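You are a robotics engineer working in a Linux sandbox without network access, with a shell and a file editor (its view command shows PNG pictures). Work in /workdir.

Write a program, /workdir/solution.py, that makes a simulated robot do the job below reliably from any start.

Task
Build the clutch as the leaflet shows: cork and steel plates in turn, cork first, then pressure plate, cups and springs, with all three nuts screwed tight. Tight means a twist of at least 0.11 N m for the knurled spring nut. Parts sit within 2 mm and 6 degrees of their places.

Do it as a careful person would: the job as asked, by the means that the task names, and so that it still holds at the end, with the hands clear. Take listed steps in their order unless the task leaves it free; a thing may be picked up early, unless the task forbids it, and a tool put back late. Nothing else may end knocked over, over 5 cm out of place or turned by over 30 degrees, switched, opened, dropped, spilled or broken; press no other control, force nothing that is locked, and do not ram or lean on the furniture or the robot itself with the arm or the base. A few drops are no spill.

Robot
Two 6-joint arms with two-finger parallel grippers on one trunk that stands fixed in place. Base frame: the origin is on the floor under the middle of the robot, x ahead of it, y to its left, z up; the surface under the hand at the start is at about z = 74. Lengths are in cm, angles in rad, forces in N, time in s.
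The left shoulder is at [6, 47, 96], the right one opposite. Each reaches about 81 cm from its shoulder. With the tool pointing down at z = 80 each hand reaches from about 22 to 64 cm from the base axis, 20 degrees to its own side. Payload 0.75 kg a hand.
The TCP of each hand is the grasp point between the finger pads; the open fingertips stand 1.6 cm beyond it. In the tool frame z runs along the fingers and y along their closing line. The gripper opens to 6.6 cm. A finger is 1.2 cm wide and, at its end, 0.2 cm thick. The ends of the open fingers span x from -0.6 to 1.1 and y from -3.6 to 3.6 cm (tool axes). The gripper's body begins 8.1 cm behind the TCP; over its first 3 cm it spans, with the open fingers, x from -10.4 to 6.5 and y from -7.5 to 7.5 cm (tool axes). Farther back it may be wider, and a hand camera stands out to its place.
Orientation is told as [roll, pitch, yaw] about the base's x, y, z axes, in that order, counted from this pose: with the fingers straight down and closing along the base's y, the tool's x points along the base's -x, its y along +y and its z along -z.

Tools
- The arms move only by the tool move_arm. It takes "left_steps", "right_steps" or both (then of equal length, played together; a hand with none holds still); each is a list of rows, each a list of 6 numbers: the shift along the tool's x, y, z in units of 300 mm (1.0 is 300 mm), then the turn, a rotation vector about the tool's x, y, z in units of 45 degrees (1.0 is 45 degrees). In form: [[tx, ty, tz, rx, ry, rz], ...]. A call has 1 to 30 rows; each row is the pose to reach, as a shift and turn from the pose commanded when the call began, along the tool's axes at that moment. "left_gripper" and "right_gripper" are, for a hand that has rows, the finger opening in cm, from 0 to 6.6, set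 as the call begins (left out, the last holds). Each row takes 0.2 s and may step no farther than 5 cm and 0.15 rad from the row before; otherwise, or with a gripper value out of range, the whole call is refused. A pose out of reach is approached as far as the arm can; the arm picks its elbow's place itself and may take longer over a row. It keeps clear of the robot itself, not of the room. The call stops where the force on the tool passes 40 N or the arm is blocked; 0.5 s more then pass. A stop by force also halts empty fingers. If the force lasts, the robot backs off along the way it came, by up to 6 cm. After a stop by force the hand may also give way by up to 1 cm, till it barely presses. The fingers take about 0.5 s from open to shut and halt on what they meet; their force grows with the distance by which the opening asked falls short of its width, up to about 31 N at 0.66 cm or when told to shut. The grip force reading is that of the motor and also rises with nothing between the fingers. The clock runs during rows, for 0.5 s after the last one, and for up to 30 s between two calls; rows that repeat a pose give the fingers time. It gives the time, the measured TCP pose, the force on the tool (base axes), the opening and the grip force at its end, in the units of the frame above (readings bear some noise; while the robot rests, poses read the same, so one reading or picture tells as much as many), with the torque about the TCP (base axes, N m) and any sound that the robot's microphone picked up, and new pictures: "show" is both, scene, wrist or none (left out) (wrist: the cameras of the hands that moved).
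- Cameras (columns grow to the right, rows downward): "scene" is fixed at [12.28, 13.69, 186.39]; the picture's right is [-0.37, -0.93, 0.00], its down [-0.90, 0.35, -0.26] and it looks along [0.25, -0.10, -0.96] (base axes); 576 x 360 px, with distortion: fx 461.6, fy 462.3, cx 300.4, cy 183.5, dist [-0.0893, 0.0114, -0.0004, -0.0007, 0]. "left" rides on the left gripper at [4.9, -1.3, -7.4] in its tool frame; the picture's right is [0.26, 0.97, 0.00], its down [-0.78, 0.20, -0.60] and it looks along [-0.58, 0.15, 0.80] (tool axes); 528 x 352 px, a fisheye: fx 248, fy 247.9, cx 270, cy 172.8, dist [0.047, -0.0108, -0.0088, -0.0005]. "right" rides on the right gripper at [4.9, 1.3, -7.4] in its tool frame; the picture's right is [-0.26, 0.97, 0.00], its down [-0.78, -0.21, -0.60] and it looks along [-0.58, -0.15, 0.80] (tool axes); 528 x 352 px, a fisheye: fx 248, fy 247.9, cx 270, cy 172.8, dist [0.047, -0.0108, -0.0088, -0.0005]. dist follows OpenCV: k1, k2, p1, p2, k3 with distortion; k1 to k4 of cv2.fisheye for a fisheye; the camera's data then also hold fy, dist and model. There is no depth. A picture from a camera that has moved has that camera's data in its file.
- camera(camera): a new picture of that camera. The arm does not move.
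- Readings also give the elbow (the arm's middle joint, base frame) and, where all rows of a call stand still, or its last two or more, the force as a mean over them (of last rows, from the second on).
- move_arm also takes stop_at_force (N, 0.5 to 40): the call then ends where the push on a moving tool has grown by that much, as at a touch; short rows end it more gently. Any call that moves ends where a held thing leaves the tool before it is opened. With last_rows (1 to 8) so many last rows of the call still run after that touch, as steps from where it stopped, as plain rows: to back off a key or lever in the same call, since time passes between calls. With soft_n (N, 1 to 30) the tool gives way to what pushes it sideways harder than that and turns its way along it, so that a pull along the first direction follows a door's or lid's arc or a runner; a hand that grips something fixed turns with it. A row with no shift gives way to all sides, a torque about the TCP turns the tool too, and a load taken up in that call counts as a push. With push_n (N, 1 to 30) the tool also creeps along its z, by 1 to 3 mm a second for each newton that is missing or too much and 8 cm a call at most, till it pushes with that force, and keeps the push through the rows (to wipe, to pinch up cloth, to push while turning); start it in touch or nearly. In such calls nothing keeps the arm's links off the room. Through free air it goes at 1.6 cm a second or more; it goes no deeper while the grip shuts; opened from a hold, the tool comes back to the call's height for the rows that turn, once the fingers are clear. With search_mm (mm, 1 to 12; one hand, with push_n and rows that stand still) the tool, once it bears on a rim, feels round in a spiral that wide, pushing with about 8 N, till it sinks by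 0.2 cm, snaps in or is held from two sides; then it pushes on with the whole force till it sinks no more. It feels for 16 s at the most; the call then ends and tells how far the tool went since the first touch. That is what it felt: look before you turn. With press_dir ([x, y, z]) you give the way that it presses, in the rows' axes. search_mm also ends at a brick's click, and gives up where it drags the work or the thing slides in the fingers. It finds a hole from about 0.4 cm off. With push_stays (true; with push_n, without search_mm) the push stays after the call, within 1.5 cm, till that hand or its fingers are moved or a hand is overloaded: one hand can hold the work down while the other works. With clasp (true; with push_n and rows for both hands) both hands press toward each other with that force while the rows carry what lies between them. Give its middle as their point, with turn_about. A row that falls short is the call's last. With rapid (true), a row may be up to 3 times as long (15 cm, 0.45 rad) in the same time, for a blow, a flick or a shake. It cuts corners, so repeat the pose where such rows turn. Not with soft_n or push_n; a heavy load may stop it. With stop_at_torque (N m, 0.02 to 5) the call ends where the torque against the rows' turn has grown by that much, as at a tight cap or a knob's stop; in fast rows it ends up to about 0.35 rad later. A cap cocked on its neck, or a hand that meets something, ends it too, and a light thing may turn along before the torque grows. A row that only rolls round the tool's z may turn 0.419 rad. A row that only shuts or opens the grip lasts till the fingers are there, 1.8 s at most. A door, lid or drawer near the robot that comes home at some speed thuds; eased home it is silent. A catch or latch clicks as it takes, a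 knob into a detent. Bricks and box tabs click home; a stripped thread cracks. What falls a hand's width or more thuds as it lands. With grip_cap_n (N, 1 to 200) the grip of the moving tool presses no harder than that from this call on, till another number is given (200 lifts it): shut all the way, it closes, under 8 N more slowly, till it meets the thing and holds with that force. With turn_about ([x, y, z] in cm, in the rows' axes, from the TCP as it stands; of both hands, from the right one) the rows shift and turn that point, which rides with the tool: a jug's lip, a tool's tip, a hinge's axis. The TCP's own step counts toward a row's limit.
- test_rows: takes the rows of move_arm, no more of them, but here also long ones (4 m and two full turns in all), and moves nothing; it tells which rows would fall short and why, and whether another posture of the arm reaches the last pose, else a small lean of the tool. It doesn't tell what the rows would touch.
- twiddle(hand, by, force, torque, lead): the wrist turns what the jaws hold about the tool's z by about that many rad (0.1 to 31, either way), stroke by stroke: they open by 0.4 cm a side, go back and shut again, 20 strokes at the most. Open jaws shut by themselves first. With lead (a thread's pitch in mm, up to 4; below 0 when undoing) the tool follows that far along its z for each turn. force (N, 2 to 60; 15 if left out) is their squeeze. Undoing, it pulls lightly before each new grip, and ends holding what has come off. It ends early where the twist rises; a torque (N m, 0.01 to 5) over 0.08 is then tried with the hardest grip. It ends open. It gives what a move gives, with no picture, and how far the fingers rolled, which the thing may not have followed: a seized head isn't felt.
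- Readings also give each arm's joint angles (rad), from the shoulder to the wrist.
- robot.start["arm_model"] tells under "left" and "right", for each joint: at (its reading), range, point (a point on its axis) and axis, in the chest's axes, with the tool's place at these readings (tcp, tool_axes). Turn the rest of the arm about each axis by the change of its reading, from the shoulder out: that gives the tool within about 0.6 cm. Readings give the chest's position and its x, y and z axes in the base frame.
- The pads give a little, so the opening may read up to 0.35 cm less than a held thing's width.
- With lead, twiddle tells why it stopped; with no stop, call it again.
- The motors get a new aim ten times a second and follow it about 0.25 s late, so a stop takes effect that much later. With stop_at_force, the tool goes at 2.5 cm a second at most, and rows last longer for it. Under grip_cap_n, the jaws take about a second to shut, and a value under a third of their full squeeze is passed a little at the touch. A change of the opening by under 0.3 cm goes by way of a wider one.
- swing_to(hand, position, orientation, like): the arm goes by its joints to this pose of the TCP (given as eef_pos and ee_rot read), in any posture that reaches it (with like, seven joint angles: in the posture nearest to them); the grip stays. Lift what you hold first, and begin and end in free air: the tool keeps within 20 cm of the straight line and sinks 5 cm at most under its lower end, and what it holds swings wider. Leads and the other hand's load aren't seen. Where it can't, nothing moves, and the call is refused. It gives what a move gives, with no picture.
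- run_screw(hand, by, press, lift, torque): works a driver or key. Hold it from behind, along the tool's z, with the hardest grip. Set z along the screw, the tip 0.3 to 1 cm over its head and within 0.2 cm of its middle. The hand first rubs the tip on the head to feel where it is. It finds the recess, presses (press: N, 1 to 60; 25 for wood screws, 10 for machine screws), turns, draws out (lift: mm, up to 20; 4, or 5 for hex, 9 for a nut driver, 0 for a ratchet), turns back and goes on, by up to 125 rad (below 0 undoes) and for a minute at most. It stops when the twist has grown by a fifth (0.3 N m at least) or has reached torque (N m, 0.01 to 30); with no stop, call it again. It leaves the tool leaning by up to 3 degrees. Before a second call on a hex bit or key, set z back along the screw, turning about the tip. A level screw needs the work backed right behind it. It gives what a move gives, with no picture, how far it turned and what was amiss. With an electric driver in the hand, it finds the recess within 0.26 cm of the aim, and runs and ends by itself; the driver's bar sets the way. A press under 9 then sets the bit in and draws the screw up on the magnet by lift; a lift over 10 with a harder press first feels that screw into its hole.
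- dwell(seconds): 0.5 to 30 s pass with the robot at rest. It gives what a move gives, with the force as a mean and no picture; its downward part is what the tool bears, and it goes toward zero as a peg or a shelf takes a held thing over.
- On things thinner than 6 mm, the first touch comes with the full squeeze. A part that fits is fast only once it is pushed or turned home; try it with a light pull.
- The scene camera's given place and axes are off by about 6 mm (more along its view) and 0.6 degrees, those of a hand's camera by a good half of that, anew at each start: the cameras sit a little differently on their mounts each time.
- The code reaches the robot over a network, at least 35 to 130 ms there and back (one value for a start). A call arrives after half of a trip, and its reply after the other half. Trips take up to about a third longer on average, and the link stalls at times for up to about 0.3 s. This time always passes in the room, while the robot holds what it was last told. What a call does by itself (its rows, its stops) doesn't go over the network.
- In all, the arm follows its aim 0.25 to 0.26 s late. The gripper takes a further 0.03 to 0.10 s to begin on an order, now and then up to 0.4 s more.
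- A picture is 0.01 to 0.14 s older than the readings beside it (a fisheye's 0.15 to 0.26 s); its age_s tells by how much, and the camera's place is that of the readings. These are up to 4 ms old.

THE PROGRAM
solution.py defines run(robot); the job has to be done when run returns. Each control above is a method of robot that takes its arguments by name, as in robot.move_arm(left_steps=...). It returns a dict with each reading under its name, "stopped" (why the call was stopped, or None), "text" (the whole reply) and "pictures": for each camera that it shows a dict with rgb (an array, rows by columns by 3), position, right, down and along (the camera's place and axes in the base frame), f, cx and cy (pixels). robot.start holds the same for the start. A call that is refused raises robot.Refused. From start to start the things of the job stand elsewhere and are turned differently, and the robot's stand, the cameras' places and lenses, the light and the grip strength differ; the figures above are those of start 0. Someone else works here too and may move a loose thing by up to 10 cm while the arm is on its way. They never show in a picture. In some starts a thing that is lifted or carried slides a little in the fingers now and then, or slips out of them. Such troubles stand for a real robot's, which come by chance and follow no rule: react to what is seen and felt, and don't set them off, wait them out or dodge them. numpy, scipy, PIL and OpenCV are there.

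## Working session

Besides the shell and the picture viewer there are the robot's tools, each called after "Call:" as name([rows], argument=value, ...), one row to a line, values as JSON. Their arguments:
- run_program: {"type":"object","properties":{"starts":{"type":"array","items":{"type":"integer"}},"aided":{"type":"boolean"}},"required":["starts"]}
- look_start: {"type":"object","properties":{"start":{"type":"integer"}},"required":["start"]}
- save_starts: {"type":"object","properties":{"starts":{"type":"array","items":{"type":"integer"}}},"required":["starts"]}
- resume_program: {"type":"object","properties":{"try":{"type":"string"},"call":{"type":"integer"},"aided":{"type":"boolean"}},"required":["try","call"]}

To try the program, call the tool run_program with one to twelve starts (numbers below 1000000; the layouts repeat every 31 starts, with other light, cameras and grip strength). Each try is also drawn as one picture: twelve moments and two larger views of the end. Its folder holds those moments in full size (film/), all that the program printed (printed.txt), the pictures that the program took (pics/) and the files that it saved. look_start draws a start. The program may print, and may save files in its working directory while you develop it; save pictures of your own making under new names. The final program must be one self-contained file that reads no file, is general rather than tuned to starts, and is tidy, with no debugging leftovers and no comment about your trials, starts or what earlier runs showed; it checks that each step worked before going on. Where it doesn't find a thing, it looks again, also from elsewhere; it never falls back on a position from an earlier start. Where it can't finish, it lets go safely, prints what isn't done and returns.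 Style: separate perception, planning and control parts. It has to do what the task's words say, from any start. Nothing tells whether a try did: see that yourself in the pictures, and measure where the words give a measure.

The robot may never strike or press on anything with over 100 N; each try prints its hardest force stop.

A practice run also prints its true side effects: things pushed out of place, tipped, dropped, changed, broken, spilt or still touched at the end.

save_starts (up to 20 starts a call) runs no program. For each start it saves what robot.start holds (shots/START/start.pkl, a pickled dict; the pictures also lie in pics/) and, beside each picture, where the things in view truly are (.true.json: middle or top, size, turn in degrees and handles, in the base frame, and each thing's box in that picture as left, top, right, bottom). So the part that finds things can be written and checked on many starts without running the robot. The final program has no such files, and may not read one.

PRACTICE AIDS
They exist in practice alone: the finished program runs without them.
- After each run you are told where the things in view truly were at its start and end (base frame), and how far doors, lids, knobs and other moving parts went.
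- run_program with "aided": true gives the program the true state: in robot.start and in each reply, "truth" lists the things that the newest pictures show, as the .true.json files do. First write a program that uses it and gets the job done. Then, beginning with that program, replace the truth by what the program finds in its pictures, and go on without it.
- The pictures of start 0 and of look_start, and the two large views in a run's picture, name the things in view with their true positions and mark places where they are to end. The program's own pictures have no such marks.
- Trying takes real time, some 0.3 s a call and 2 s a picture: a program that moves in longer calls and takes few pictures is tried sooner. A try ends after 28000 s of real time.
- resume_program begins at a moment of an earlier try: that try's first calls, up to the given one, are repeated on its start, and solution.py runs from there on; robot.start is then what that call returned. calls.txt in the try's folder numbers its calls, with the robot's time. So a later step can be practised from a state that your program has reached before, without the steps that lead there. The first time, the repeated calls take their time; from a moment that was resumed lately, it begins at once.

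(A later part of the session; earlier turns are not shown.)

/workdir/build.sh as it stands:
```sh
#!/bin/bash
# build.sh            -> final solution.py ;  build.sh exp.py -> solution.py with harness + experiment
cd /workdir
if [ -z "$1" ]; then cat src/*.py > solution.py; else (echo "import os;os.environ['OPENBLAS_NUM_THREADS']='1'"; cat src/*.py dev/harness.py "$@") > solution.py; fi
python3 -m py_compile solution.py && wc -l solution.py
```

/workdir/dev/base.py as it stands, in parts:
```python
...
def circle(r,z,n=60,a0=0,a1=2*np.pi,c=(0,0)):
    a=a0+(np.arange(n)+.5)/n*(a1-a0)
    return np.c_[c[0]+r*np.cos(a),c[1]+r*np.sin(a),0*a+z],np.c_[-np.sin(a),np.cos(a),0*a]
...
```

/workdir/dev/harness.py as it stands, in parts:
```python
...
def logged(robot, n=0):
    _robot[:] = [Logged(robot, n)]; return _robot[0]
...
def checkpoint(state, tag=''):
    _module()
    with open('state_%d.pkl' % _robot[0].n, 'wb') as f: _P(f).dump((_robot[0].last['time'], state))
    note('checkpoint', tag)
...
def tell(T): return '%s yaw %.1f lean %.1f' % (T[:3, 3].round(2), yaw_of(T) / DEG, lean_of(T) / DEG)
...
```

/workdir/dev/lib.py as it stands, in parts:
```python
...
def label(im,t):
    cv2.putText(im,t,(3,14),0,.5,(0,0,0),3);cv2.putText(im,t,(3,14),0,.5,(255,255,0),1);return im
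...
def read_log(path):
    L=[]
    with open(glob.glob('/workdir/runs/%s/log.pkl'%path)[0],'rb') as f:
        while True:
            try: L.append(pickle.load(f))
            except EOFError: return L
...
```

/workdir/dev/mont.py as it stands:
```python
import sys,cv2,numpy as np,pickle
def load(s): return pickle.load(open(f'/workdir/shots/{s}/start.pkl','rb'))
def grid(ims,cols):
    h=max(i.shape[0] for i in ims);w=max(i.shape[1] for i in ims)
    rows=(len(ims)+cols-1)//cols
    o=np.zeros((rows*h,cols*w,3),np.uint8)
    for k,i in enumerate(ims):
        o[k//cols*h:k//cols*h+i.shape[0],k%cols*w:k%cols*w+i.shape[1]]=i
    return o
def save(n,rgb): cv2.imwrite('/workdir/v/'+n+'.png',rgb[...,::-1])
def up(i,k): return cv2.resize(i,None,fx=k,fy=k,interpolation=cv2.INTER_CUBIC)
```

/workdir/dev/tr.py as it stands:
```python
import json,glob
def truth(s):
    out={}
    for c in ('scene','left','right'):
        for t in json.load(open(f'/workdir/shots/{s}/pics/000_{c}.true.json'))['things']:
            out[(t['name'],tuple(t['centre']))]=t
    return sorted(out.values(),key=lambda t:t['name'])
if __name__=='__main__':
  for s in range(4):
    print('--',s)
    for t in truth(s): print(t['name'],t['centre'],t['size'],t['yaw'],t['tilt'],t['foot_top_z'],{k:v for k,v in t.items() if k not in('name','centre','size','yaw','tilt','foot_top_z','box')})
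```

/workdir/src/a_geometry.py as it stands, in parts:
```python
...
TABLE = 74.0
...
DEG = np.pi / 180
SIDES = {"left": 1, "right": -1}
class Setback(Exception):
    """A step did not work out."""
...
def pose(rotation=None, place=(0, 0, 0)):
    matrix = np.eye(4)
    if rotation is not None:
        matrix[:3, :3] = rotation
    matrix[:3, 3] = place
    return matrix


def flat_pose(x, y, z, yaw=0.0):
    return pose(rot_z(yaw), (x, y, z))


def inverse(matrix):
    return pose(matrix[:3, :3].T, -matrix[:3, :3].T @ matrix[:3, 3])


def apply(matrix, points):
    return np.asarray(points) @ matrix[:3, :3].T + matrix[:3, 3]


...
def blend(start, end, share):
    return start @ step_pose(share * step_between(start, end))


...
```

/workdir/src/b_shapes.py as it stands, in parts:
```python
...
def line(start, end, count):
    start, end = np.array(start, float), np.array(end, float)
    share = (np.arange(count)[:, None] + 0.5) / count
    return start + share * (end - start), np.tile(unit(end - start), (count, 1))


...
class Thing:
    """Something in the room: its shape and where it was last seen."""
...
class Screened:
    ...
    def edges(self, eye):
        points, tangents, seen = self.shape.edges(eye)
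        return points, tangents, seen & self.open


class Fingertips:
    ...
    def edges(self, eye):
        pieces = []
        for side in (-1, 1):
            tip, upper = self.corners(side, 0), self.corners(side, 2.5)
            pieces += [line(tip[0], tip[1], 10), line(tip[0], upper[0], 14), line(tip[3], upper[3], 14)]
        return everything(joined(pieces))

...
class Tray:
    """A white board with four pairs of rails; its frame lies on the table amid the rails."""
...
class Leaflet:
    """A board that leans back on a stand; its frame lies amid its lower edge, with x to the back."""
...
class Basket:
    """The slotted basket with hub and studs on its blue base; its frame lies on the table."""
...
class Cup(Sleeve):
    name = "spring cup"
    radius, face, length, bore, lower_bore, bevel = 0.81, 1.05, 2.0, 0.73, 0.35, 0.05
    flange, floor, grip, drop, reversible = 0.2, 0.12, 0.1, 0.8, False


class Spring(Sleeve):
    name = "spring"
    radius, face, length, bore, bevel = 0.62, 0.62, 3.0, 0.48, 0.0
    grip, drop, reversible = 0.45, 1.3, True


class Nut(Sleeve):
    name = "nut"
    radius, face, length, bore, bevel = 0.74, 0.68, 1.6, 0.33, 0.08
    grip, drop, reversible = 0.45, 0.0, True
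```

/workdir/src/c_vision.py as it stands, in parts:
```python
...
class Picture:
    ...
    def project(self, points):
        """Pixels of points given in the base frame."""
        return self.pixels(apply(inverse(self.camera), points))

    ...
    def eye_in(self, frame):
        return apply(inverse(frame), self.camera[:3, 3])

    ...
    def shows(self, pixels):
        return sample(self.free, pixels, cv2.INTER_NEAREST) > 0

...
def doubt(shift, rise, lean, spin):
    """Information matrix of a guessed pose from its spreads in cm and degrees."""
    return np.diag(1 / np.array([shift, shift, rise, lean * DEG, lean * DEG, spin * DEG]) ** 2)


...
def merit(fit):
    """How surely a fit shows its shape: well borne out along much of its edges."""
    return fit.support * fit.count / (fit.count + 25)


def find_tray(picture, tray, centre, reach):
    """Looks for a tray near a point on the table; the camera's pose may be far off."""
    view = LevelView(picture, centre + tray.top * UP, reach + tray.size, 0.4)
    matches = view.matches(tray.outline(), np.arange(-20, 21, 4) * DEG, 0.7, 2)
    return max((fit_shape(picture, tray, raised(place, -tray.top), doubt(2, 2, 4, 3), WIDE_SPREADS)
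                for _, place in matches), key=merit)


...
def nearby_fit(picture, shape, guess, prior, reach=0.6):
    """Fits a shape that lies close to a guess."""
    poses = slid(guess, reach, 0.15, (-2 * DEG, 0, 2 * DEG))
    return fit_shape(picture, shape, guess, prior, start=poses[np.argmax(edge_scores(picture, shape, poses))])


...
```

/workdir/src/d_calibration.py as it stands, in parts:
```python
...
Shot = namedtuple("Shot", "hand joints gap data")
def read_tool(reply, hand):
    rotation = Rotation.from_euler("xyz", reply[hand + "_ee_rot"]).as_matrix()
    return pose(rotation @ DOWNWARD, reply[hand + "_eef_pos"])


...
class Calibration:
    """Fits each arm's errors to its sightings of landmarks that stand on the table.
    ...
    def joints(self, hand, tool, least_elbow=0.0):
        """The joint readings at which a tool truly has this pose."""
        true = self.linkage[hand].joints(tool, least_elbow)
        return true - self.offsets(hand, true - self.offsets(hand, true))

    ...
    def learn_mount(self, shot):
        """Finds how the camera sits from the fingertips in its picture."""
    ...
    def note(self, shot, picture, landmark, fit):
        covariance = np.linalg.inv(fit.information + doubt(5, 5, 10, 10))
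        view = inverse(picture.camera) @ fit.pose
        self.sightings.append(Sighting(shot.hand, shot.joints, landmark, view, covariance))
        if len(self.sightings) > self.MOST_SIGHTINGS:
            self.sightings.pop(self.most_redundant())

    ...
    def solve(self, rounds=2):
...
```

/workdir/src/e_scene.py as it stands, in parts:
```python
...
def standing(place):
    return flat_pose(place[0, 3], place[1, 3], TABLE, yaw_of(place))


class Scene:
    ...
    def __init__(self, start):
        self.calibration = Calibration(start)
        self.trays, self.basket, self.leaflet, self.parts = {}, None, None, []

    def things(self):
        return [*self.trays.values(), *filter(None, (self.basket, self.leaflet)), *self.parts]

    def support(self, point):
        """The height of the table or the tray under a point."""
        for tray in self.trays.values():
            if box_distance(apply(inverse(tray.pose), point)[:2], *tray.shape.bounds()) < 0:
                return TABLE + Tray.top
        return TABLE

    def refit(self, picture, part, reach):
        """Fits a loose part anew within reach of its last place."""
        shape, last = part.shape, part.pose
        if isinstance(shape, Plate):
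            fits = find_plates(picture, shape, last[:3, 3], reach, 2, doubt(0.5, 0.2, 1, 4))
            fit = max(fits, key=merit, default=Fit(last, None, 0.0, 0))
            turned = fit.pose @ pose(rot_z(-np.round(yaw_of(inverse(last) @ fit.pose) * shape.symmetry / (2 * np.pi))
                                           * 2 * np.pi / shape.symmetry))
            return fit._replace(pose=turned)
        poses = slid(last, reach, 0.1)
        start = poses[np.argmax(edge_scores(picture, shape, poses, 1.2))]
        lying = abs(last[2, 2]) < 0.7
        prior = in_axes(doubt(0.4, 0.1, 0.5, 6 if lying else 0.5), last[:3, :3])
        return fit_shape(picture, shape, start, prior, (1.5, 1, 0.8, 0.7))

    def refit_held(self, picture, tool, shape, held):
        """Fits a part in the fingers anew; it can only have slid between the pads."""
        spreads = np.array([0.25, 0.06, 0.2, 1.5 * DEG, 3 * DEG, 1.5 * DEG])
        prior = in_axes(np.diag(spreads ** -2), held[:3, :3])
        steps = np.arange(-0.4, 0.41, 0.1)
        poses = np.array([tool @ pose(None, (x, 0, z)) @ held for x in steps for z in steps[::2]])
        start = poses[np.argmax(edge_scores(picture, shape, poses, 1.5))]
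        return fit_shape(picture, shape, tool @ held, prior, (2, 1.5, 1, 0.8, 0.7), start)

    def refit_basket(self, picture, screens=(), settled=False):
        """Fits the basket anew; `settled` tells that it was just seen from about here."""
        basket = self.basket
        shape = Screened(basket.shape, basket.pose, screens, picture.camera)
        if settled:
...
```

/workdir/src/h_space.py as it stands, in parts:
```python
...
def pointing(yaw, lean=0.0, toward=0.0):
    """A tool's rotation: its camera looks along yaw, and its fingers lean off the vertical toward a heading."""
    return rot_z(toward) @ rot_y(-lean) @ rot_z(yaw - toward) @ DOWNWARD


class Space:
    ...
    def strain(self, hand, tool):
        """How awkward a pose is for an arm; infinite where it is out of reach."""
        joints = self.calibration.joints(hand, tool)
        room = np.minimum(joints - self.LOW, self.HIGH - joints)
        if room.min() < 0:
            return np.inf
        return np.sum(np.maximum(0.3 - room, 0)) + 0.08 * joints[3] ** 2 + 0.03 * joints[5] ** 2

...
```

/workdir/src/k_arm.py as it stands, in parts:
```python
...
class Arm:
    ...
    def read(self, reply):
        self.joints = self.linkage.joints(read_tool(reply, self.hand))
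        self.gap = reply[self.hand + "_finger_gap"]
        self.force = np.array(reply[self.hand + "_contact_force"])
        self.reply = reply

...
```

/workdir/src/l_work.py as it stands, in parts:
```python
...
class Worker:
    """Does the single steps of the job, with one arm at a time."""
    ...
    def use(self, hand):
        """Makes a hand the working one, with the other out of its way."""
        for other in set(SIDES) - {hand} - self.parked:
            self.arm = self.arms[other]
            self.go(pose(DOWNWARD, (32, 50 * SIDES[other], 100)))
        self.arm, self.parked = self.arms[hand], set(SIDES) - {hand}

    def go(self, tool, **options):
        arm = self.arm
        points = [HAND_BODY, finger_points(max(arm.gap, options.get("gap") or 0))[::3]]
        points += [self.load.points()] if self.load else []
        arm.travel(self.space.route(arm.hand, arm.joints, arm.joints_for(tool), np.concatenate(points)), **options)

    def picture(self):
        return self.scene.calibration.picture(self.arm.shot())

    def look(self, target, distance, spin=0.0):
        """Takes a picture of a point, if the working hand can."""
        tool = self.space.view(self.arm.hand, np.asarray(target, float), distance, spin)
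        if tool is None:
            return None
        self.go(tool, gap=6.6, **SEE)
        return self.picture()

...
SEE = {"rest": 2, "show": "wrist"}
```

View /workdir/start0/pics/000_scene.png

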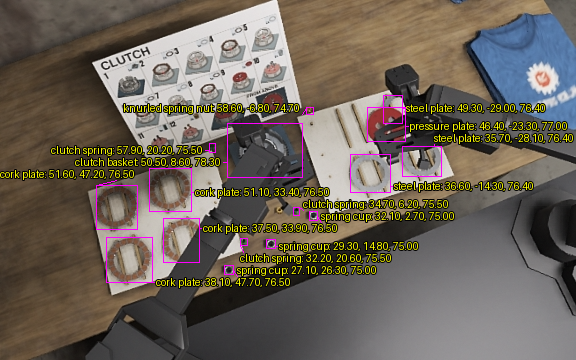

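```bash
cd /workdir; python3 - <<'E'
import re
p='src/b_shapes.py';s=open(p).read()
s=s.replace("radius, face, length, bore, lower_bore, bevel = 0.81, 1.05, 2.0, 0.73, 0.35, 0.05","radius, face, length, bore, lower_bore, bevel = 0.8, 1.045, 2.0, 0.75, 0.35, 0.08")
s=s.replace("radius, face, length, bore, bevel = 0.62, 0.62, 3.0, 0.48, 0.0","radius, face, length, bore, bevel = 0.62, 0.6, 3.0, 0.48, 0.09")
s=s.replace("radius, face, length, bore, bevel = 0.74, 0.68, 1.6, 0.33, 0.08","radius, face, length, bore, bevel = 0.744, 0.64, 1.6, 0.35, 0.08")
open(p,'w').write(s)
E
cd dev; python3 - <<'E'
from tr import truth
import numpy as np
for s in range(31):
    T=truth(s)
    b=[t for t in T if 'basket' in t['name']][0]
    out=[]
    for t in T:
        n=t['name']
        if n in('spring cup','clutch spring','knurled spring nut'):
            out.append('%s(%.0f,%.0f%s%s)'%({'spring cup':'C','clutch spring':'S','knurled spring nut':'N'}[n],t['centre'][0],t['centre'][1],' T' if t['foot_top_z'][0]>75 else '',' L%d'%t['tilt'] if t['tilt']>20 else ''))
    pp=[t for t in T if t['name']=='pressure plate']
    print(s,'B(%.0f,%.0f y%.0f)'%(*b['centre'][:2],b['yaw']),' '.join(out),'PP',[(round(t['centre'][0]),round(t['centre'][1]),t['foot_top_z'][0],t['tilt']) for t in pp])
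print(sorted({t['name'] for s in range(31) for t in truth(s)}))
E
```

```text
0 B(50,9 y-88) S(32,21) S(58,20) S(35,6) N(59,-7 L90) C(27,26) C(32,3) C(29,15) PP [(46, -23, 75.1, 10)]
1 B(52,13 y-88) S(33,14) S(47,24) S(45,-2 T) N(31,-17) C(35,27 T) C(46,60) C(40,7) PP [(48, -16, 76.3, 2)]
2 B(42,9 y81) S(26,36) S(34,23 T) S(35,-4 T) N(28,-11) C(57,14) C(27,5) C(27,22) PP [(53, -25, 75.3, 8)]
3 B(52,3 y-89) S(37,-2) S(31,9) S(31,-13) N(32,-2) C(32,20) C(33,5) C(39,18 T) PP [(42, -35, 76.5, 0)]
4 B(47,24 y108) S(50,41 T) S(64,29) S(58,16) N(31,23) C(32,28) C(62,19) C(67,53) PP [(50, -10, 75.2, 7)]
5 B(45,9 y-172) S(26,37) S(28,13) S(61,-16) N(57,10) C(47,18 L82) C(43,56) C(28,2) PP [(48, -11, 75.3, 9)]
6 B(46,19 y-90) S(34,35 T) S(52,31 L90) S(28,2) N(57,27) C(57,17) C(32,13) C(35,24) PP [(40, -8, 76.5, 0)]
7 B(53,14 y27) S(71,24) S(58,26 T) S(69,-9 T) N(43,-1 L90) C(43,41) C(66,9) C(67,24) PP [(59, -14, 75.4, 9)]
8 B(53,3 y-93) S(47,17 T) S(30,29) S(42,9) N(30,-9) C(38,12) C(32,16) C(39,-2) PP [(51, -27, 75.1, 9)]
9 B(51,24 y-91) S(31,53) S(61,17) S(43,14 L90) N(39,8 T) C(39,32) C(32,57) C(31,31) PP [(44, -7, 76.2, 2)]
10 B(48,-10 y-91) S(28,-15) S(61,18) S(39,-21) N(32,-18) C(30,-4) C(26,0) C(33,-3) PP [(51, -38, 75.1, 9)]
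11 B(47,19 y-89) S(29,31) S(58,17) S(32,18) N(29,24) C(58,31 T) C(35,12) C(62,44) PP [(36, -8, 76.5, 0)]
12 B(47,18 y-99) S(54,66) S(32,20) S(33,3 T) N(28,-0) C(34,26) C(36,16) C(60,46) PP [(44, -8, 76.2, 1)]
13 B(42,9 y-89) S(53,4) S(29,20) S(58,-14) N(56,-11 T) C(27,3) C(57,12) C(52,11) PP [(41, -18, 76.2, 2)]
14 B(59,14 y-91) S(40,14) S(43,11) S(56,-3 T) N(50,-32) C(40,20) C(36,32) C(42,7) PP [(63, -19, 75.3, 9)]
15 B(44,4 y18) S(32,6) S(62,33) S(59,-24) N(34,-9 T) C(28,36) C(60,41) C(31,12) PP [(49, -27, 76.2, 1)]
16 B(52,14 y-90) S(64,6) S(38,7) S(41,19) N(37,14) C(32,54) C(56,26 T) C(40,22) PP [(55, -14, 75.1, 9)]
17 B(55,-0 y-93) S(41,-5) S(69,36) S(42,-0) N(38,-28) C(43,7 L82) C(67,9) C(36,24) PP [(61, -41, 76.5, 0)]
18 B(52,24 y-90) S(30,28) S(36,26) S(64,-15) N(38,31) C(31,38) C(62,33) C(32,44) PP [(46, -5, 75.0, 11)]
19 B(45,-1 y-91) S(35,6) S(63,23) S(57,-2) N(29,-8) C(34,17 T) C(40,15 T) C(28,13) PP [(44, -26, 76.3, 1)]
20 B(38,4 y172) S(49,-0) S(30,21) S(64,-22) N(30,-22) C(31,16) C(59,7) C(59,-3) PP [(49, -29, 75.2, 12)]
21 B(55,29 y-98) S(66,26) S(41,20) N(42,31) N(67,14 L90) C(37,30) C(42,43 T) C(36,58) PP [(46, -12, 76.5, 0)]
22 B(38,13 y-10) S(64,22) S(53,10) N(54,17) N(65,-12) C(49,26 T) C(53,23) C(59,19) PP [(42, -6, 75.5, 9)]
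23 B(53,15 y-86) S(33,34) S(63,20) S(42,23) N(64,15) C(38,23) C(32,-1) C(33,18) PP [(44, -25, 76.5, 0)]
24 B(51,18 y-89) S(37,16) S(39,34 T) S(59,-4) N(61,-8) C(61,46) C(43,33 T) C(28,19) PP [(35, -13, 76.5, 0)]
25 B(54,24 y-96) S(56,35 L90) S(32,22) S(32,15) N(30,-8) C(39,39 T) C(31,40) C(32,31) PP [(52, -13, 76.5, 0)]
26 B(46,20 y-90) S(56,18) N(27,11) N(61,-6) N(27,0) C(27,23) C(36,25) C(56,15) PP [(40, -17, 76.5, 0)]
27 B(54,4 y-90) S(43,17 T) S(34,26) S(38,-0) N(42,-3) C(36,18 L82) C(32,0) C(31,-6) PP [(54, -23, 75.3, 9)]
28 B(40,20 y175) S(26,33) S(57,15) S(40,10) N(28,-14) C(29,11) C(35,34 T) C(29,19) PP [(48, -4, 76.3, 0)]
29 B(55,4 y-79) S(38,-2) S(34,34) S(42,7) N(33,-5) C(31,7) C(31,-9) C(65,41) PP [(42, -22, 76.5, 0)]
30 B(50,13 y-88) S(61,16) S(62,27 L90) S(54,-3 T) N(32,-24) C(39,23) C(34,23) C(31,8) PP [(58, -17, 75.3, 10)]
['clutch basket', 'clutch spring', 'cork plate', 'knurled spring nut', 'pressure plate', 'spring cup', 'steel plate']
```

```bash
cd /workdir
cd dev; cat > w1.py <<'E'
from lib import *
from tr import truth
im=np.full((560,1000,3),255,np.uint8)
def px(p): return (int(500-p[1]*8),int(280-p[0]*8))
for s in range(34):
    T=truth(s);C=np.array([t['centre'][:2] for t in T if t['name']=='cork plate']);b=[t for t in T if 'basket' in t['name']][0]
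    if len(C)!=4: print(s,len(C));continue
    c=C.mean(0);a=np.arctan2(*(C-c).T[::-1]);yaw=np.angle(np.exp(4j*a).mean()*-1)/4
    F=inverse(flat_pose(*c,0,yaw)@flat_pose(0,-31,0))
    if s in(0,1,2,31,32,33): print(s,c,yaw/DEG,b['centre'])
    for t in T:
        col={'cork plate':(150,90,40),'steel plate':(120,120,120),'pressure plate':(255,0,0),'clutch basket':(0,0,255),'spring cup':(0,0,0),'clutch spring':(0,160,0),'knurled spring nut':(220,170,0)}[t['name']]
        cv2.circle(im,px(apply(F,t['centre'])),4 if t['name'] in('spring cup','clutch spring','knurled spring nut') else 7,col,-1 if t['name'] in('spring cup','clutch spring','knurled spring nut') else 1)
    for h,sd in SIDES.items(): cv2.drawMarker(im,px(apply(F,(36,47*sd,0))),(255,0,255))
for x in range(-30,31,10): cv2.line(im,px((x,60)),px((x,-60)),(200,200,200));cv2.putText(im,str(x),px((x,60)),0,.4,(0,0,0))
for y in range(-60,61,10): cv2.line(im,px((30,y)),px((-30,y)),(200,200,200));cv2.putText(im,str(y),px((-32,y)),0,.4,(0,0,0))
save('a',im)
E
python3 w1.py
```

```text
0 [44.57 40.55] -2.1993518479865406 [50.5, 8.6, 78.3]
1 [48.5 44.6] -0.0 [51.7, 13.0, 78.3]
2 [45.65 42.45] 0.41818766271121083 [42.3, 9.1, 78.3]
31 [44.57 40.55] -2.1993518479865406 [50.5, 8.6, 78.3]
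32 [48.5 44.6] -0.0 [51.7, 13.0, 78.3]
33 [45.65 42.4 ] 0.6257501937887624 [42.3, 9.1, 78.3]
```

View /workdir/v/a.png

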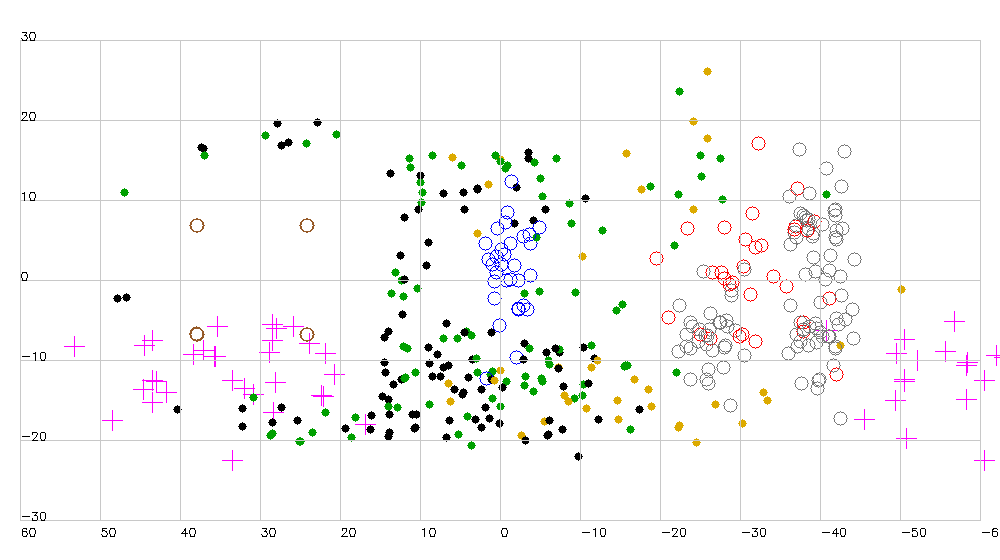

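```bash
cd /workdir/dev; cat > w2.py <<'E'
from lib import *
import time
for s in range(34):
    S=load(s);cal=Calibration(S);o=[]
    for h,side in SIDES.items():
        sh=Shot(h,cal.linkage[h].joints(read_tool(S,h)),S[h+'_finger_gap'],S['pictures'][h]);ok=cal.learn_mount(sh);pic=cal.picture(sh)
        f=find_tray(pic,Tray(side),np.array([48,10+32*side,TABLE]),22);o.append('%d %.2f %s'%(ok,merit(f),f.pose[:3,3].round(0)))
    print(s,*o,end=' | ' if s%2==0 else '\n')
E
time python3 w2.py
```

```text
0 1 0.69 [45. 42. 75.] 1 0.68 [ 43. -21.  74.] | 1 1 0.68 [46. 46. 73.] 1 0.66 [ 50. -22.  75.]
2 1 0.69 [46. 44. 76.] 1 0.65 [ 45. -27.  74.] | 3 1 0.63 [49. 35. 73.] 1 0.65 [ 48. -27.  74.]
4 1 0.66 [45. 59. 74.] 1 0.67 [ 45. -10.  74.] | 5 1 0.72 [45. 39. 74.] 1 0.66 [ 45. -22.  74.]
6 1 0.70 [47. 54. 75.] 1 0.68 [ 43. -12.  74.] | 7 1 0.68 [56. 46. 73.] 1 0.65 [ 57. -18.  73.]
8 1 0.67 [49. 37. 74.] 1 0.76 [ 47. -31.  73.] | 9 1 0.68 [47. 56. 72.] 1 0.69 [46. -9. 74.]
10 1 0.71 [46. 24. 75.] 1 0.65 [ 44. -42.  74.] | 11 1 0.72 [43. 50. 73.] 1 0.63 [ 44. -14.  74.]
12 1 0.52 [42. 48. 75.] 1 0.68 [ 43. -15.  74.] | 13 1 0.69 [41. 44. 74.] 1 0.68 [ 46. -23.  75.]
14 1 0.70 [53. 49. 74.] 1 0.63 [ 53. -18.  74.] | 15 1 0.73 [47. 35. 76.] 1 0.68 [ 44. -31.  75.]
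16 1 0.66 [48. 46. 74.] 1 0.66 [ 46. -16.  74.] | 17 1 0.66 [55. 32. 75.] 1 0.62 [ 54. -32.  73.]
18 1 0.69 [48. 55. 73.] 1 0.64 [48. -8. 75.] | 19 1 0.73 [44. 34. 74.] 1 0.72 [ 45. -36.  75.]
20 1 0.71 [48. 36. 74.] 1 0.67 [ 49. -28.  74.] | 21 1 0.64 [53. 62. 74.] 1 0.68 [53. -5. 74.]
22 1 0.69 [49. 40. 70.] 1 0.66 [ 45. -17.  74.] | 23 1 0.65 [51. 46. 74.] 1 0.62 [ 50. -18.  74.]
24 1 0.67 [47. 51. 76.] 1 0.68 [ 44. -11.  74.] | 25 1 0.64 [48. 57. 75.] 1 0.67 [ 51. -11.  74.]
26 1 0.72 [43. 50. 75.] 1 0.67 [ 43. -12.  73.] | 27 1 0.72 [50. 35. 74.] 1 0.66 [ 49. -25.  74.]
28 1 0.68 [40. 52. 75.] 1 0.63 [ 45. -13.  74.] | 29 1 0.72 [46. 34. 73.] 1 0.63 [ 51. -29.  75.]
30 1 0.72 [49. 48. 73.] 1 0.57 [ 48. -20.  73.] | 31 1 0.68 [45. 42. 75.] 1 0.66 [ 43. -21.  74.]
32 1 0.66 [47. 45. 74.] 1 0.64 [ 50. -22.  75.] | 33 1 0.74 [47. 44. 76.] 1 0.65 [ 44. -26.  74.]
real	0m38.714s
user	0m35.468s
sys	0m1.045s
```

```bash
cd /workdir; python3 - <<'E'
p='src/e_scene.py';s=open(p).read()
s=s.replace('''        self.trays, self.basket, self.leaflet, self.parts = {}, None, None, []

''','''        self.trays, self.basket, self.leaflet, self.parts = {}, None, None, []
        self.mounts_known = set()

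    def middle(self):
        """The frame on the table between the two trays."""
        return blend(self.trays["left"].pose, self.trays["right"].pose, 0.5)

    def spot_tray(self, shot):
        """Looks for the tray on a hand's own side."""
        hand, side = shot.hand, SIDES[shot.hand]
        if hand not in self.mounts_known and self.calibration.learn_mount(shot):
            self.mounts_known.add(hand)
        if hand not in self.trays:
            picture = self.calibration.picture(shot)
            fit = find_tray(picture, Tray(side), np.array([48, 10 + 32 * side, TABLE]), 22)
            if merit(fit) > 0.45:
                self.trays[hand] = Thing(Tray(side), standing(fit.pose))
                self.calibration.note(shot, picture, self.trays[hand], fit)
                self.calibration.solve(4)
        return hand in self.trays and hand in self.mounts_known

    def spot_basket(self, picture, centre, reach):
        shape = self.basket.shape if self.basket else Basket()
        fit = find_basket(picture, shape, centre, reach)
        note('basket', tell(fit.pose), merit(fit))
        if merit(fit) > 0.38:
            self.basket = Thing(shape, standing(fit.pose))
        return merit(fit) > 0.38

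    def spot_leaflet(self, picture):
        fit = find_leaflet(picture, Leaflet(), self.middle() @ flat_pose(18, 0, 0))
        note('leaflet', tell(inverse(self.middle()) @ fit.pose), merit(fit))
        if merit(fit) > 0.4:
            self.leaflet = Thing(Leaflet(), standing(fit.pose))
        return merit(fit) > 0.4

    def calibrate(self, shot):
        """Betters the calibration by the trays and the basket in a shot."""
        picture = self.calibration.picture(shot)
        rough = sum(sighting.hand == shot.hand for sighting in self.calibration.sightings) < 4
        for thing in [*self.trays.values(), *filter(None, [self.basket])]:
            if picture.shows(picture.project(apply(thing.pose, thing.shape.edges(picture.eye_in(thing.pose))[0]))
                             ).mean() > 0.35:
                fit = nearby_fit(picture, thing.shape, thing.pose, doubt(1, 1, 2, 2))
                if rough and thing is not self.basket:
                    fit = max(fit, find_tray(picture, thing.shape, thing.pose[:3, 3], 5), key=merit)
                if merit(fit) > (0.4 if thing is self.basket else 0.55):
                    self.calibration.note(shot, picture, thing, fit)
        self.calibration.solve(3 if rough else 1)

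''')
open(p,'w').write(s)
E
cat > src/m_survey.py <<'E'
# --------------------------------------------------------------------------
# Control: looking the table over
# --------------------------------------------------------------------------

class Surveyor:
    """Finds the things on the table."""

    # Targets ahead of the table's middle and toward the hand's own side, distances, and turns of the wrist.
    TRAY_VIEWS = [(0, 29, 36, 0.0), (-12, 38, 30, -0.7), (0, 29, 28, -1.6), (0, 29, 28, 1.6)]
    TABLE_VIEWS = [(12, 42, 28, 0.7), (15, 22, 28, 0.0), (14, 4, 28, -0.5), (0, 10, 28, 0.0),
                   (-13, 2, 28, 0.5), (-15, 20, 28, 0.0)]

    def __init__(self, worker):
        self.worker, self.scene = worker, worker.scene

    def views(self, hand, views, offset=(0, 0)):
        """Looks at places on the table one after the other, and yields the shots."""
        side = SIDES[hand]
        self.worker.use(hand)
        for x, y, distance, spin in views:
            target = apply(self.scene.middle(), (x + offset[0], side * (y + offset[1]), 1))
            if self.worker.look(target, distance, side * spin):
                yield self.worker.arm.shot()

    def find_tray(self, hand):
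        if self.scene.spot_tray(self.worker.arms[hand].shot()):
            return
        self.worker.use(hand)
        for x, y in itertools.product((42, 52), (0, -14, 14)):
            if self.worker.look((x, 10 + 32 * SIDES[hand] + y, TABLE), 38):
                if self.scene.spot_tray(self.worker.arm.shot()):
                    return
        raise Setback("the %s tray was not found" % hand)

    def find_basket(self):
        for offset, hand in itertools.product(((0, 0), (-8, 0), (4, 8)), SIDES):
            for _ in self.views(hand, [(0, 0, 34, 0.0)], offset):
                if self.scene.spot_basket(self.worker.picture(), self.scene.middle()[:3, 3], 18):
                    return
        raise Setback("the basket was not found")

    def find_leaflet(self):
        for x, hand in itertools.product((-12, -18), SIDES):
            tool = self.scene.middle() @ pose(pointing(0, 15 * DEG), (x, 10 * SIDES[hand], 28))
            if np.isfinite(self.worker.space.strain(hand, tool)):
                self.worker.use(hand)
                self.worker.go(tool, **SEE)
                if self.scene.spot_leaflet(self.worker.picture()):
                    return

    def survey(self):
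        """Calibrates both arms while they look the table over, and gives their shots."""
        scene, shots = self.scene, []
        for hand in SIDES:
            self.find_tray(hand)
        scene.leaflet = Thing(Leaflet(), scene.middle() @ flat_pose(15, 0, 0))
        for hand in SIDES:
            for views in (self.TRAY_VIEWS, self.TABLE_VIEWS):
                for shot in self.views(hand, views):
                    scene.calibrate(shot)
                    shots.append(shot)
                if not scene.basket:
                    self.find_basket()
                    self.find_leaflet()
        scene.calibration.solve(3)
        return shots


E
cat > exp/e8.py <<'E'
def run(robot):
    w=Worker(logged(robot));shots=Surveyor(w).survey()
    w.use('left')
    checkpoint((w.scene,shots),'survey')
E
./build.sh exp/e8.py; rm -rf runs/00* runs/01[0-4]*; ls runs
```

```text
1882 solution.py
015_start23
015_start24
015_start26
016_start24
016_start26
016_start28
017_start24
017_start26
017_start28
018_start24
018_start26
018_start55
```

Call:
run_program(starts=[0,5,7,17], aided=true)

```text
start 0: the program ran to its end; ended at 92 s after 25 calls; force stops 0; side effects: none; picture: runs/019_start0/film.png
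truly, at the start (base frame, cm): clutch basket middle [50.5, 8.6, 78.3], turned -88.0 degrees; cork plate middle [37.5, 33.9, 76.5], turned -83.0 degrees; steel plate middle [36.6, -14.3, 76.4], turned -108.0 degrees; cork plate middle [51.1, 33.4, 76.5], turned -71.0 degrees; steel plate middle [35.7, -28.1, 76.4], turned -91.0 degrees; cork plate middle [38.1, 47.7, 76.5], turned -98.0 degrees; steel plate middle [49.3, -29.0, 76.4], turned -114.0 degrees; cork plate middle [51.6, 47.2, 76.5], turned -77.0 degrees; pressure plate middle [46.4, -23.3, 77.0], turned 92.0 degrees; spring cup middle [27.1, 26.3, 75.0], turned 178.0 degrees; clutch spring middle [32.2, 20.6, 75.5], turned 82.0 degrees; spring cup middle [32.1, 2.7, 75.0], turned 176.0 degrees; clutch spring middle [57.9, 20.2, 75.5], turned 98.0 degrees; spring cup middle [29.3, 14.8, 75.0], turned -107.0 degrees; clutch spring middle [34.7, 6.2, 75.5], turned -152.0 degrees; knurled spring nut middle [58.6, -6.8, 74.7], turned -94.0 degrees
truly, at the end (base frame, cm): clutch basket middle [50.5, 8.6, 78.3], turned -88.0 degrees; cork plate middle [37.5, 33.9, 76.5], turned -83.0 degrees; steel plate middle [36.6, -14.3, 76.4], turned -108.0 degrees; cork plate middle [51.1, 33.4, 76.5], turned -71.0 degrees; steel plate middle [35.7, -28.1, 76.4], turned -91.0 degrees; cork plate middle [38.1, 47.7, 76.5], turned -98.0 degrees; steel plate middle [49.3, -29.0, 76.4], turned -114.0 degrees; cork plate middle [51.6, 47.2, 76.5], turned -77.0 degrees; pressure plate middle [46.4, -23.3, 77.0], turned 92.0 degrees; spring cup middle [27.1, 26.3, 75.0], turned 178.0 degrees; clutch spring middle [32.2, 20.6, 75.5], turned 82.0 degrees; spring cup middle [32.1, 2.7, 75.0], turned 176.0 degrees; clutch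 spring middle [57.9, 20.2, 75.5], turned 98.0 degrees; spring cup middle [29.3, 14.8, 75.0], turned -107.0 degrees; clutch spring middle [34.7, 6.2, 75.5], turned -152.0 degrees; knurled spring nut middle [45.9, -0.8, 74.7], turned 176.0 degrees

start 5: the program ran to its end; ended at 89 s after 25 calls; force stops 0; side effects: none; picture: runs/019_start5/film.png
truly, at the start (base frame, cm): clutch basket middle [44.9, 9.3, 78.3], turned -172.0 degrees; cork plate middle [38.4, 32.7, 76.5], turned -81.0 degrees; steel plate middle [36.7, -14.7, 76.4], turned -104.0 degrees; cork plate middle [52.0, 32.7, 76.5], turned -69.0 degrees; steel plate middle [36.7, -28.5, 76.4], turned -87.0 degrees; cork plate middle [38.5, 46.5, 76.5], turned -96.0 degrees; steel plate middle [50.3, -28.5, 76.4], turned -110.0 degrees; cork plate middle [52.1, 46.5, 76.5], turned -75.0 degrees; pressure plate middle [47.7, -11.0, 76.9], turned -6.0 degrees; spring cup middle [47.0, 17.8, 74.9], turned 5.0 degrees; clutch spring middle [25.8, 37.4, 75.5], turned -37.0 degrees; spring cup middle [43.0, 56.4, 75.0], turned 10.0 degrees; clutch spring middle [28.1, 12.7, 75.5], turned -65.0 degrees; spring cup middle [27.5, 2.5, 75.0], turned -52.0 degrees; clutch spring middle [60.6, -16.5, 75.5], turned -146.0 degrees; knurled spring nut middle [57.1, 10.0, 74.8], turned 148.0 degrees
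truly, at the end (base frame, cm): clutch basket middle [44.9, 9.3, 78.3], turned -172.0 degrees; cork plate middle [38.4, 32.7, 76.5], turned -81.0 degrees; steel plate middle [36.7, -14.7, 76.4], turned -104.0 degrees; cork plate middle [52.0, 32.7, 76.5], turned -69.0 degrees; steel plate middle [36.7, -28.5, 76.4], turned -87.0 degrees; cork plate middle [38.5, 46.5, 76.5], turned -96.0 degrees; steel plate middle [50.3, -28.5, 76.4], turned -110.0 degrees; cork plate middle [52.1, 46.5, 76.5], turned -75.0 degrees; pressure plate middle [47.7, -11.0, 76.9], turned -6.0 degrees; spring cup middle [47.0, 17.8, 74.9], turned 5.0 degrees; clutch spring middle [25.8, 37.4, 75.5], turned -37.0 degrees; spring cup middle [43.0, 56.4, 75.0], turned 10.0 degrees; spring cup middle [27.5, 2.5, 75.0], turned -52.0 degrees; clutch spring middle [60.6, -16.5, 75.5], turned -146.0 degrees; knurled spring nut middle [57.1, 10.0, 74.8], turned 148.0 degrees; knurled spring nut middle [27.2, -5.8, 74.8], turned -114.0 degrees

start 7: the program ran to its end; ended at 88 s after 25 calls; force stops 0; side effects: none; picture: runs/019_start7/film.png
truly, at the start (base frame, cm): clutch basket middle [52.8, 13.7, 78.3], turned 27.0 degrees; cork plate middle [51.7, 37.7, 76.5], turned -81.0 degrees; steel plate middle [51.7, -9.7, 76.4], turned -104.0 degrees; cork plate middle [65.3, 37.7, 76.5], turned -69.0 degrees; steel plate middle [51.7, -23.5, 76.4], turned -87.0 degrees; cork plate middle [51.7, 51.5, 76.5], turned -96.0 degrees; steel plate middle [65.3, -23.5, 76.4], turned -110.0 degrees; cork plate middle [65.3, 51.5, 76.5], turned -75.0 degrees; pressure plate middle [59.4, -14.1, 77.0], turned 107.0 degrees; spring cup middle [42.6, 40.9, 75.0], turned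 68.0 degrees; clutch spring middle [70.7, 23.6, 75.5], turned -68.0 degrees; spring cup middle [66.0, 9.4, 75.0], turned 15.0 degrees; clutch spring middle [58.5, 25.9, 76.9], turned 177.0 degrees; spring cup middle [67.3, 23.8, 75.0], turned -161.0 degrees; clutch spring middle [69.2, -8.7, 76.9], turned -91.0 degrees; knurled spring nut middle [43.4, -1.1, 74.7], turned 92.0 degrees
truly, at the end (base frame, cm): clutch basket middle [52.8, 13.7, 78.3], turned 27.0 degrees; cork plate middle [51.7, 37.7, 76.5], turned -81.0 degrees; steel plate middle [51.7, -9.7, 76.4], turned -104.0 degrees; cork plate middle [65.3, 37.7, 76.5], turned -69.0 degrees; steel plate middle [51.7, -23.5, 76.4], turned -87.0 degrees; cork plate middle [51.7, 51.5, 76.5], turned -96.0 degrees; steel plate middle [65.3, -23.5, 76.4], turned -110.0 degrees; cork plate middle [65.3, 51.5, 76.5], turned -75.0 degrees; pressure plate middle [59.4, -14.1, 77.0], turned 107.0 degrees; spring cup middle [42.6, 40.9, 75.0], turned 68.0 degrees; clutch spring middle [70.7, 23.6, 75.5], turned -68.0 degrees; spring cup middle [66.0, 9.4, 75.0], turned 15.0 degrees; clutch spring middle [58.5, 25.9, 76.9], turned 177.0 degrees; spring cup middle [67.3, 23.8, 75.0], turned -161.0 degrees; clutch spring middle [69.2, -8.7, 76.9], turned -91.0 degrees; knurled spring nut middle [43.4, -1.1, 74.7], turned 92.0 degrees

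start 17: the program ran to its end; ended at 87 s after 25 calls; force stops 0; side effects: none; picture: runs/019_start17/film.png
truly, at the start (base frame, cm): clutch basket middle [55.4, -0.5, 78.3], turned -93.0 degrees; cork plate middle [46.7, 22.7, 76.5], turned -81.0 degrees; steel plate middle [47.3, -26.3, 76.4], turned -102.0 degrees; cork plate middle [60.3, 22.7, 76.5], turned -69.0 degrees; steel plate middle [47.7, -40.1, 76.4], turned -83.0 degrees; cork plate middle [46.7, 36.5, 76.5], turned -96.0 degrees; steel plate middle [61.3, -39.6, 76.4], turned -108.0 degrees; cork plate middle [60.3, 36.5, 76.5], turned -75.0 degrees; pressure plate middle [60.8, -40.7, 77.3], turned -72.0 degrees; spring cup middle [43.1, 7.4, 74.9], turned -174.0 degrees; clutch spring middle [41.4, -4.6, 75.5], turned 7.0 degrees; spring cup middle [66.6, 8.6, 75.0], turned 34.0 degrees; clutch spring middle [69.1, 35.6, 75.5], turned 174.0 degrees; spring cup middle [36.0, 23.9, 75.0], turned -142.0 degrees; clutch spring middle [42.1, -0.4, 75.5], turned -147.0 degrees; knurled spring nut middle [38.0, -28.3, 74.8], turned 102.0 degrees
truly, at the end (base frame, cm): clutch basket middle [55.4, -0.5, 78.3], turned -93.0 degrees; cork plate middle [46.7, 22.7, 76.5], turned -81.0 degrees; steel plate middle [47.3, -26.3, 76.4], turned -102.0 degrees; cork plate middle [60.3, 22.7, 76.5], turned -69.0 degrees; steel plate middle [47.7, -40.1, 76.4], turned -83.0 degrees; cork plate middle [46.7, 36.5, 76.5], turned -96.0 degrees; steel plate middle [61.3, -39.6, 76.4], turned -108.0 degrees; cork plate middle [60.3, 36.5, 76.5], turned -75.0 degrees; pressure plate middle [60.8, -40.7, 77.3], turned -72.0 degrees; spring cup middle [43.1, 7.4, 74.9], turned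 -174.0 degrees; clutch spring middle [41.4, -4.6, 75.5], turned 7.0 degrees; spring cup middle [66.6, 8.6, 75.0], turned 34.0 degrees; clutch spring middle [69.1, 35.6, 75.5], turned 174.0 degrees; spring cup middle [36.0, 23.9, 75.0], turned -142.0 degrees; clutch spring middle [42.1, -0.4, 75.5], turned -147.0 degrees; knurled spring nut middle [38.0, -28.3, 74.8], turned 102.0 degrees
```

```bash
cd /workdir; cat runs/019*/notes.txt; cd dev; python3 - <<'E'
from lib import *
L=read_log('019_start0')
ims=[label(cv2.resize(d['rgb'],(396,264)),str(k)) for k,(n,kw,r) in enumerate(L) if k for c,d in r.get('pictures',{}).items()]
save('a',grid(ims,5))
E
```

```text
[6] basket [50.79  8.51 74.1 ] yaw -88.1 lean 0.1 0.5284076602554462
[7] leaflet [15.43  6.74  0.18] yaw 2.7 lean 0.1 0.6836892892710069
[25] checkpoint survey
[6] basket [56.38 -0.64 74.03] yaw -93.2 lean 0.5 0.5251965491379159
[7] leaflet [18.77  6.27  0.25] yaw -6.0 lean 0.1 0.7127914282753955
[25] checkpoint survey
[6] basket [44.89  9.43 74.08] yaw -171.9 lean 0.7 0.48249472243565783
[7] leaflet [18.44  2.2   0.32] yaw 7.8 lean 0.2 0.7033505035689522
[25] checkpoint survey
[6] basket [53.25 13.57 74.05] yaw 26.7 lean 0.2 0.4929544351495656
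[7] leaflet [18.69 -7.63  0.18] yaw 5.6 lean 0.2 0.6771758745365324
[25] checkpoint survey
```

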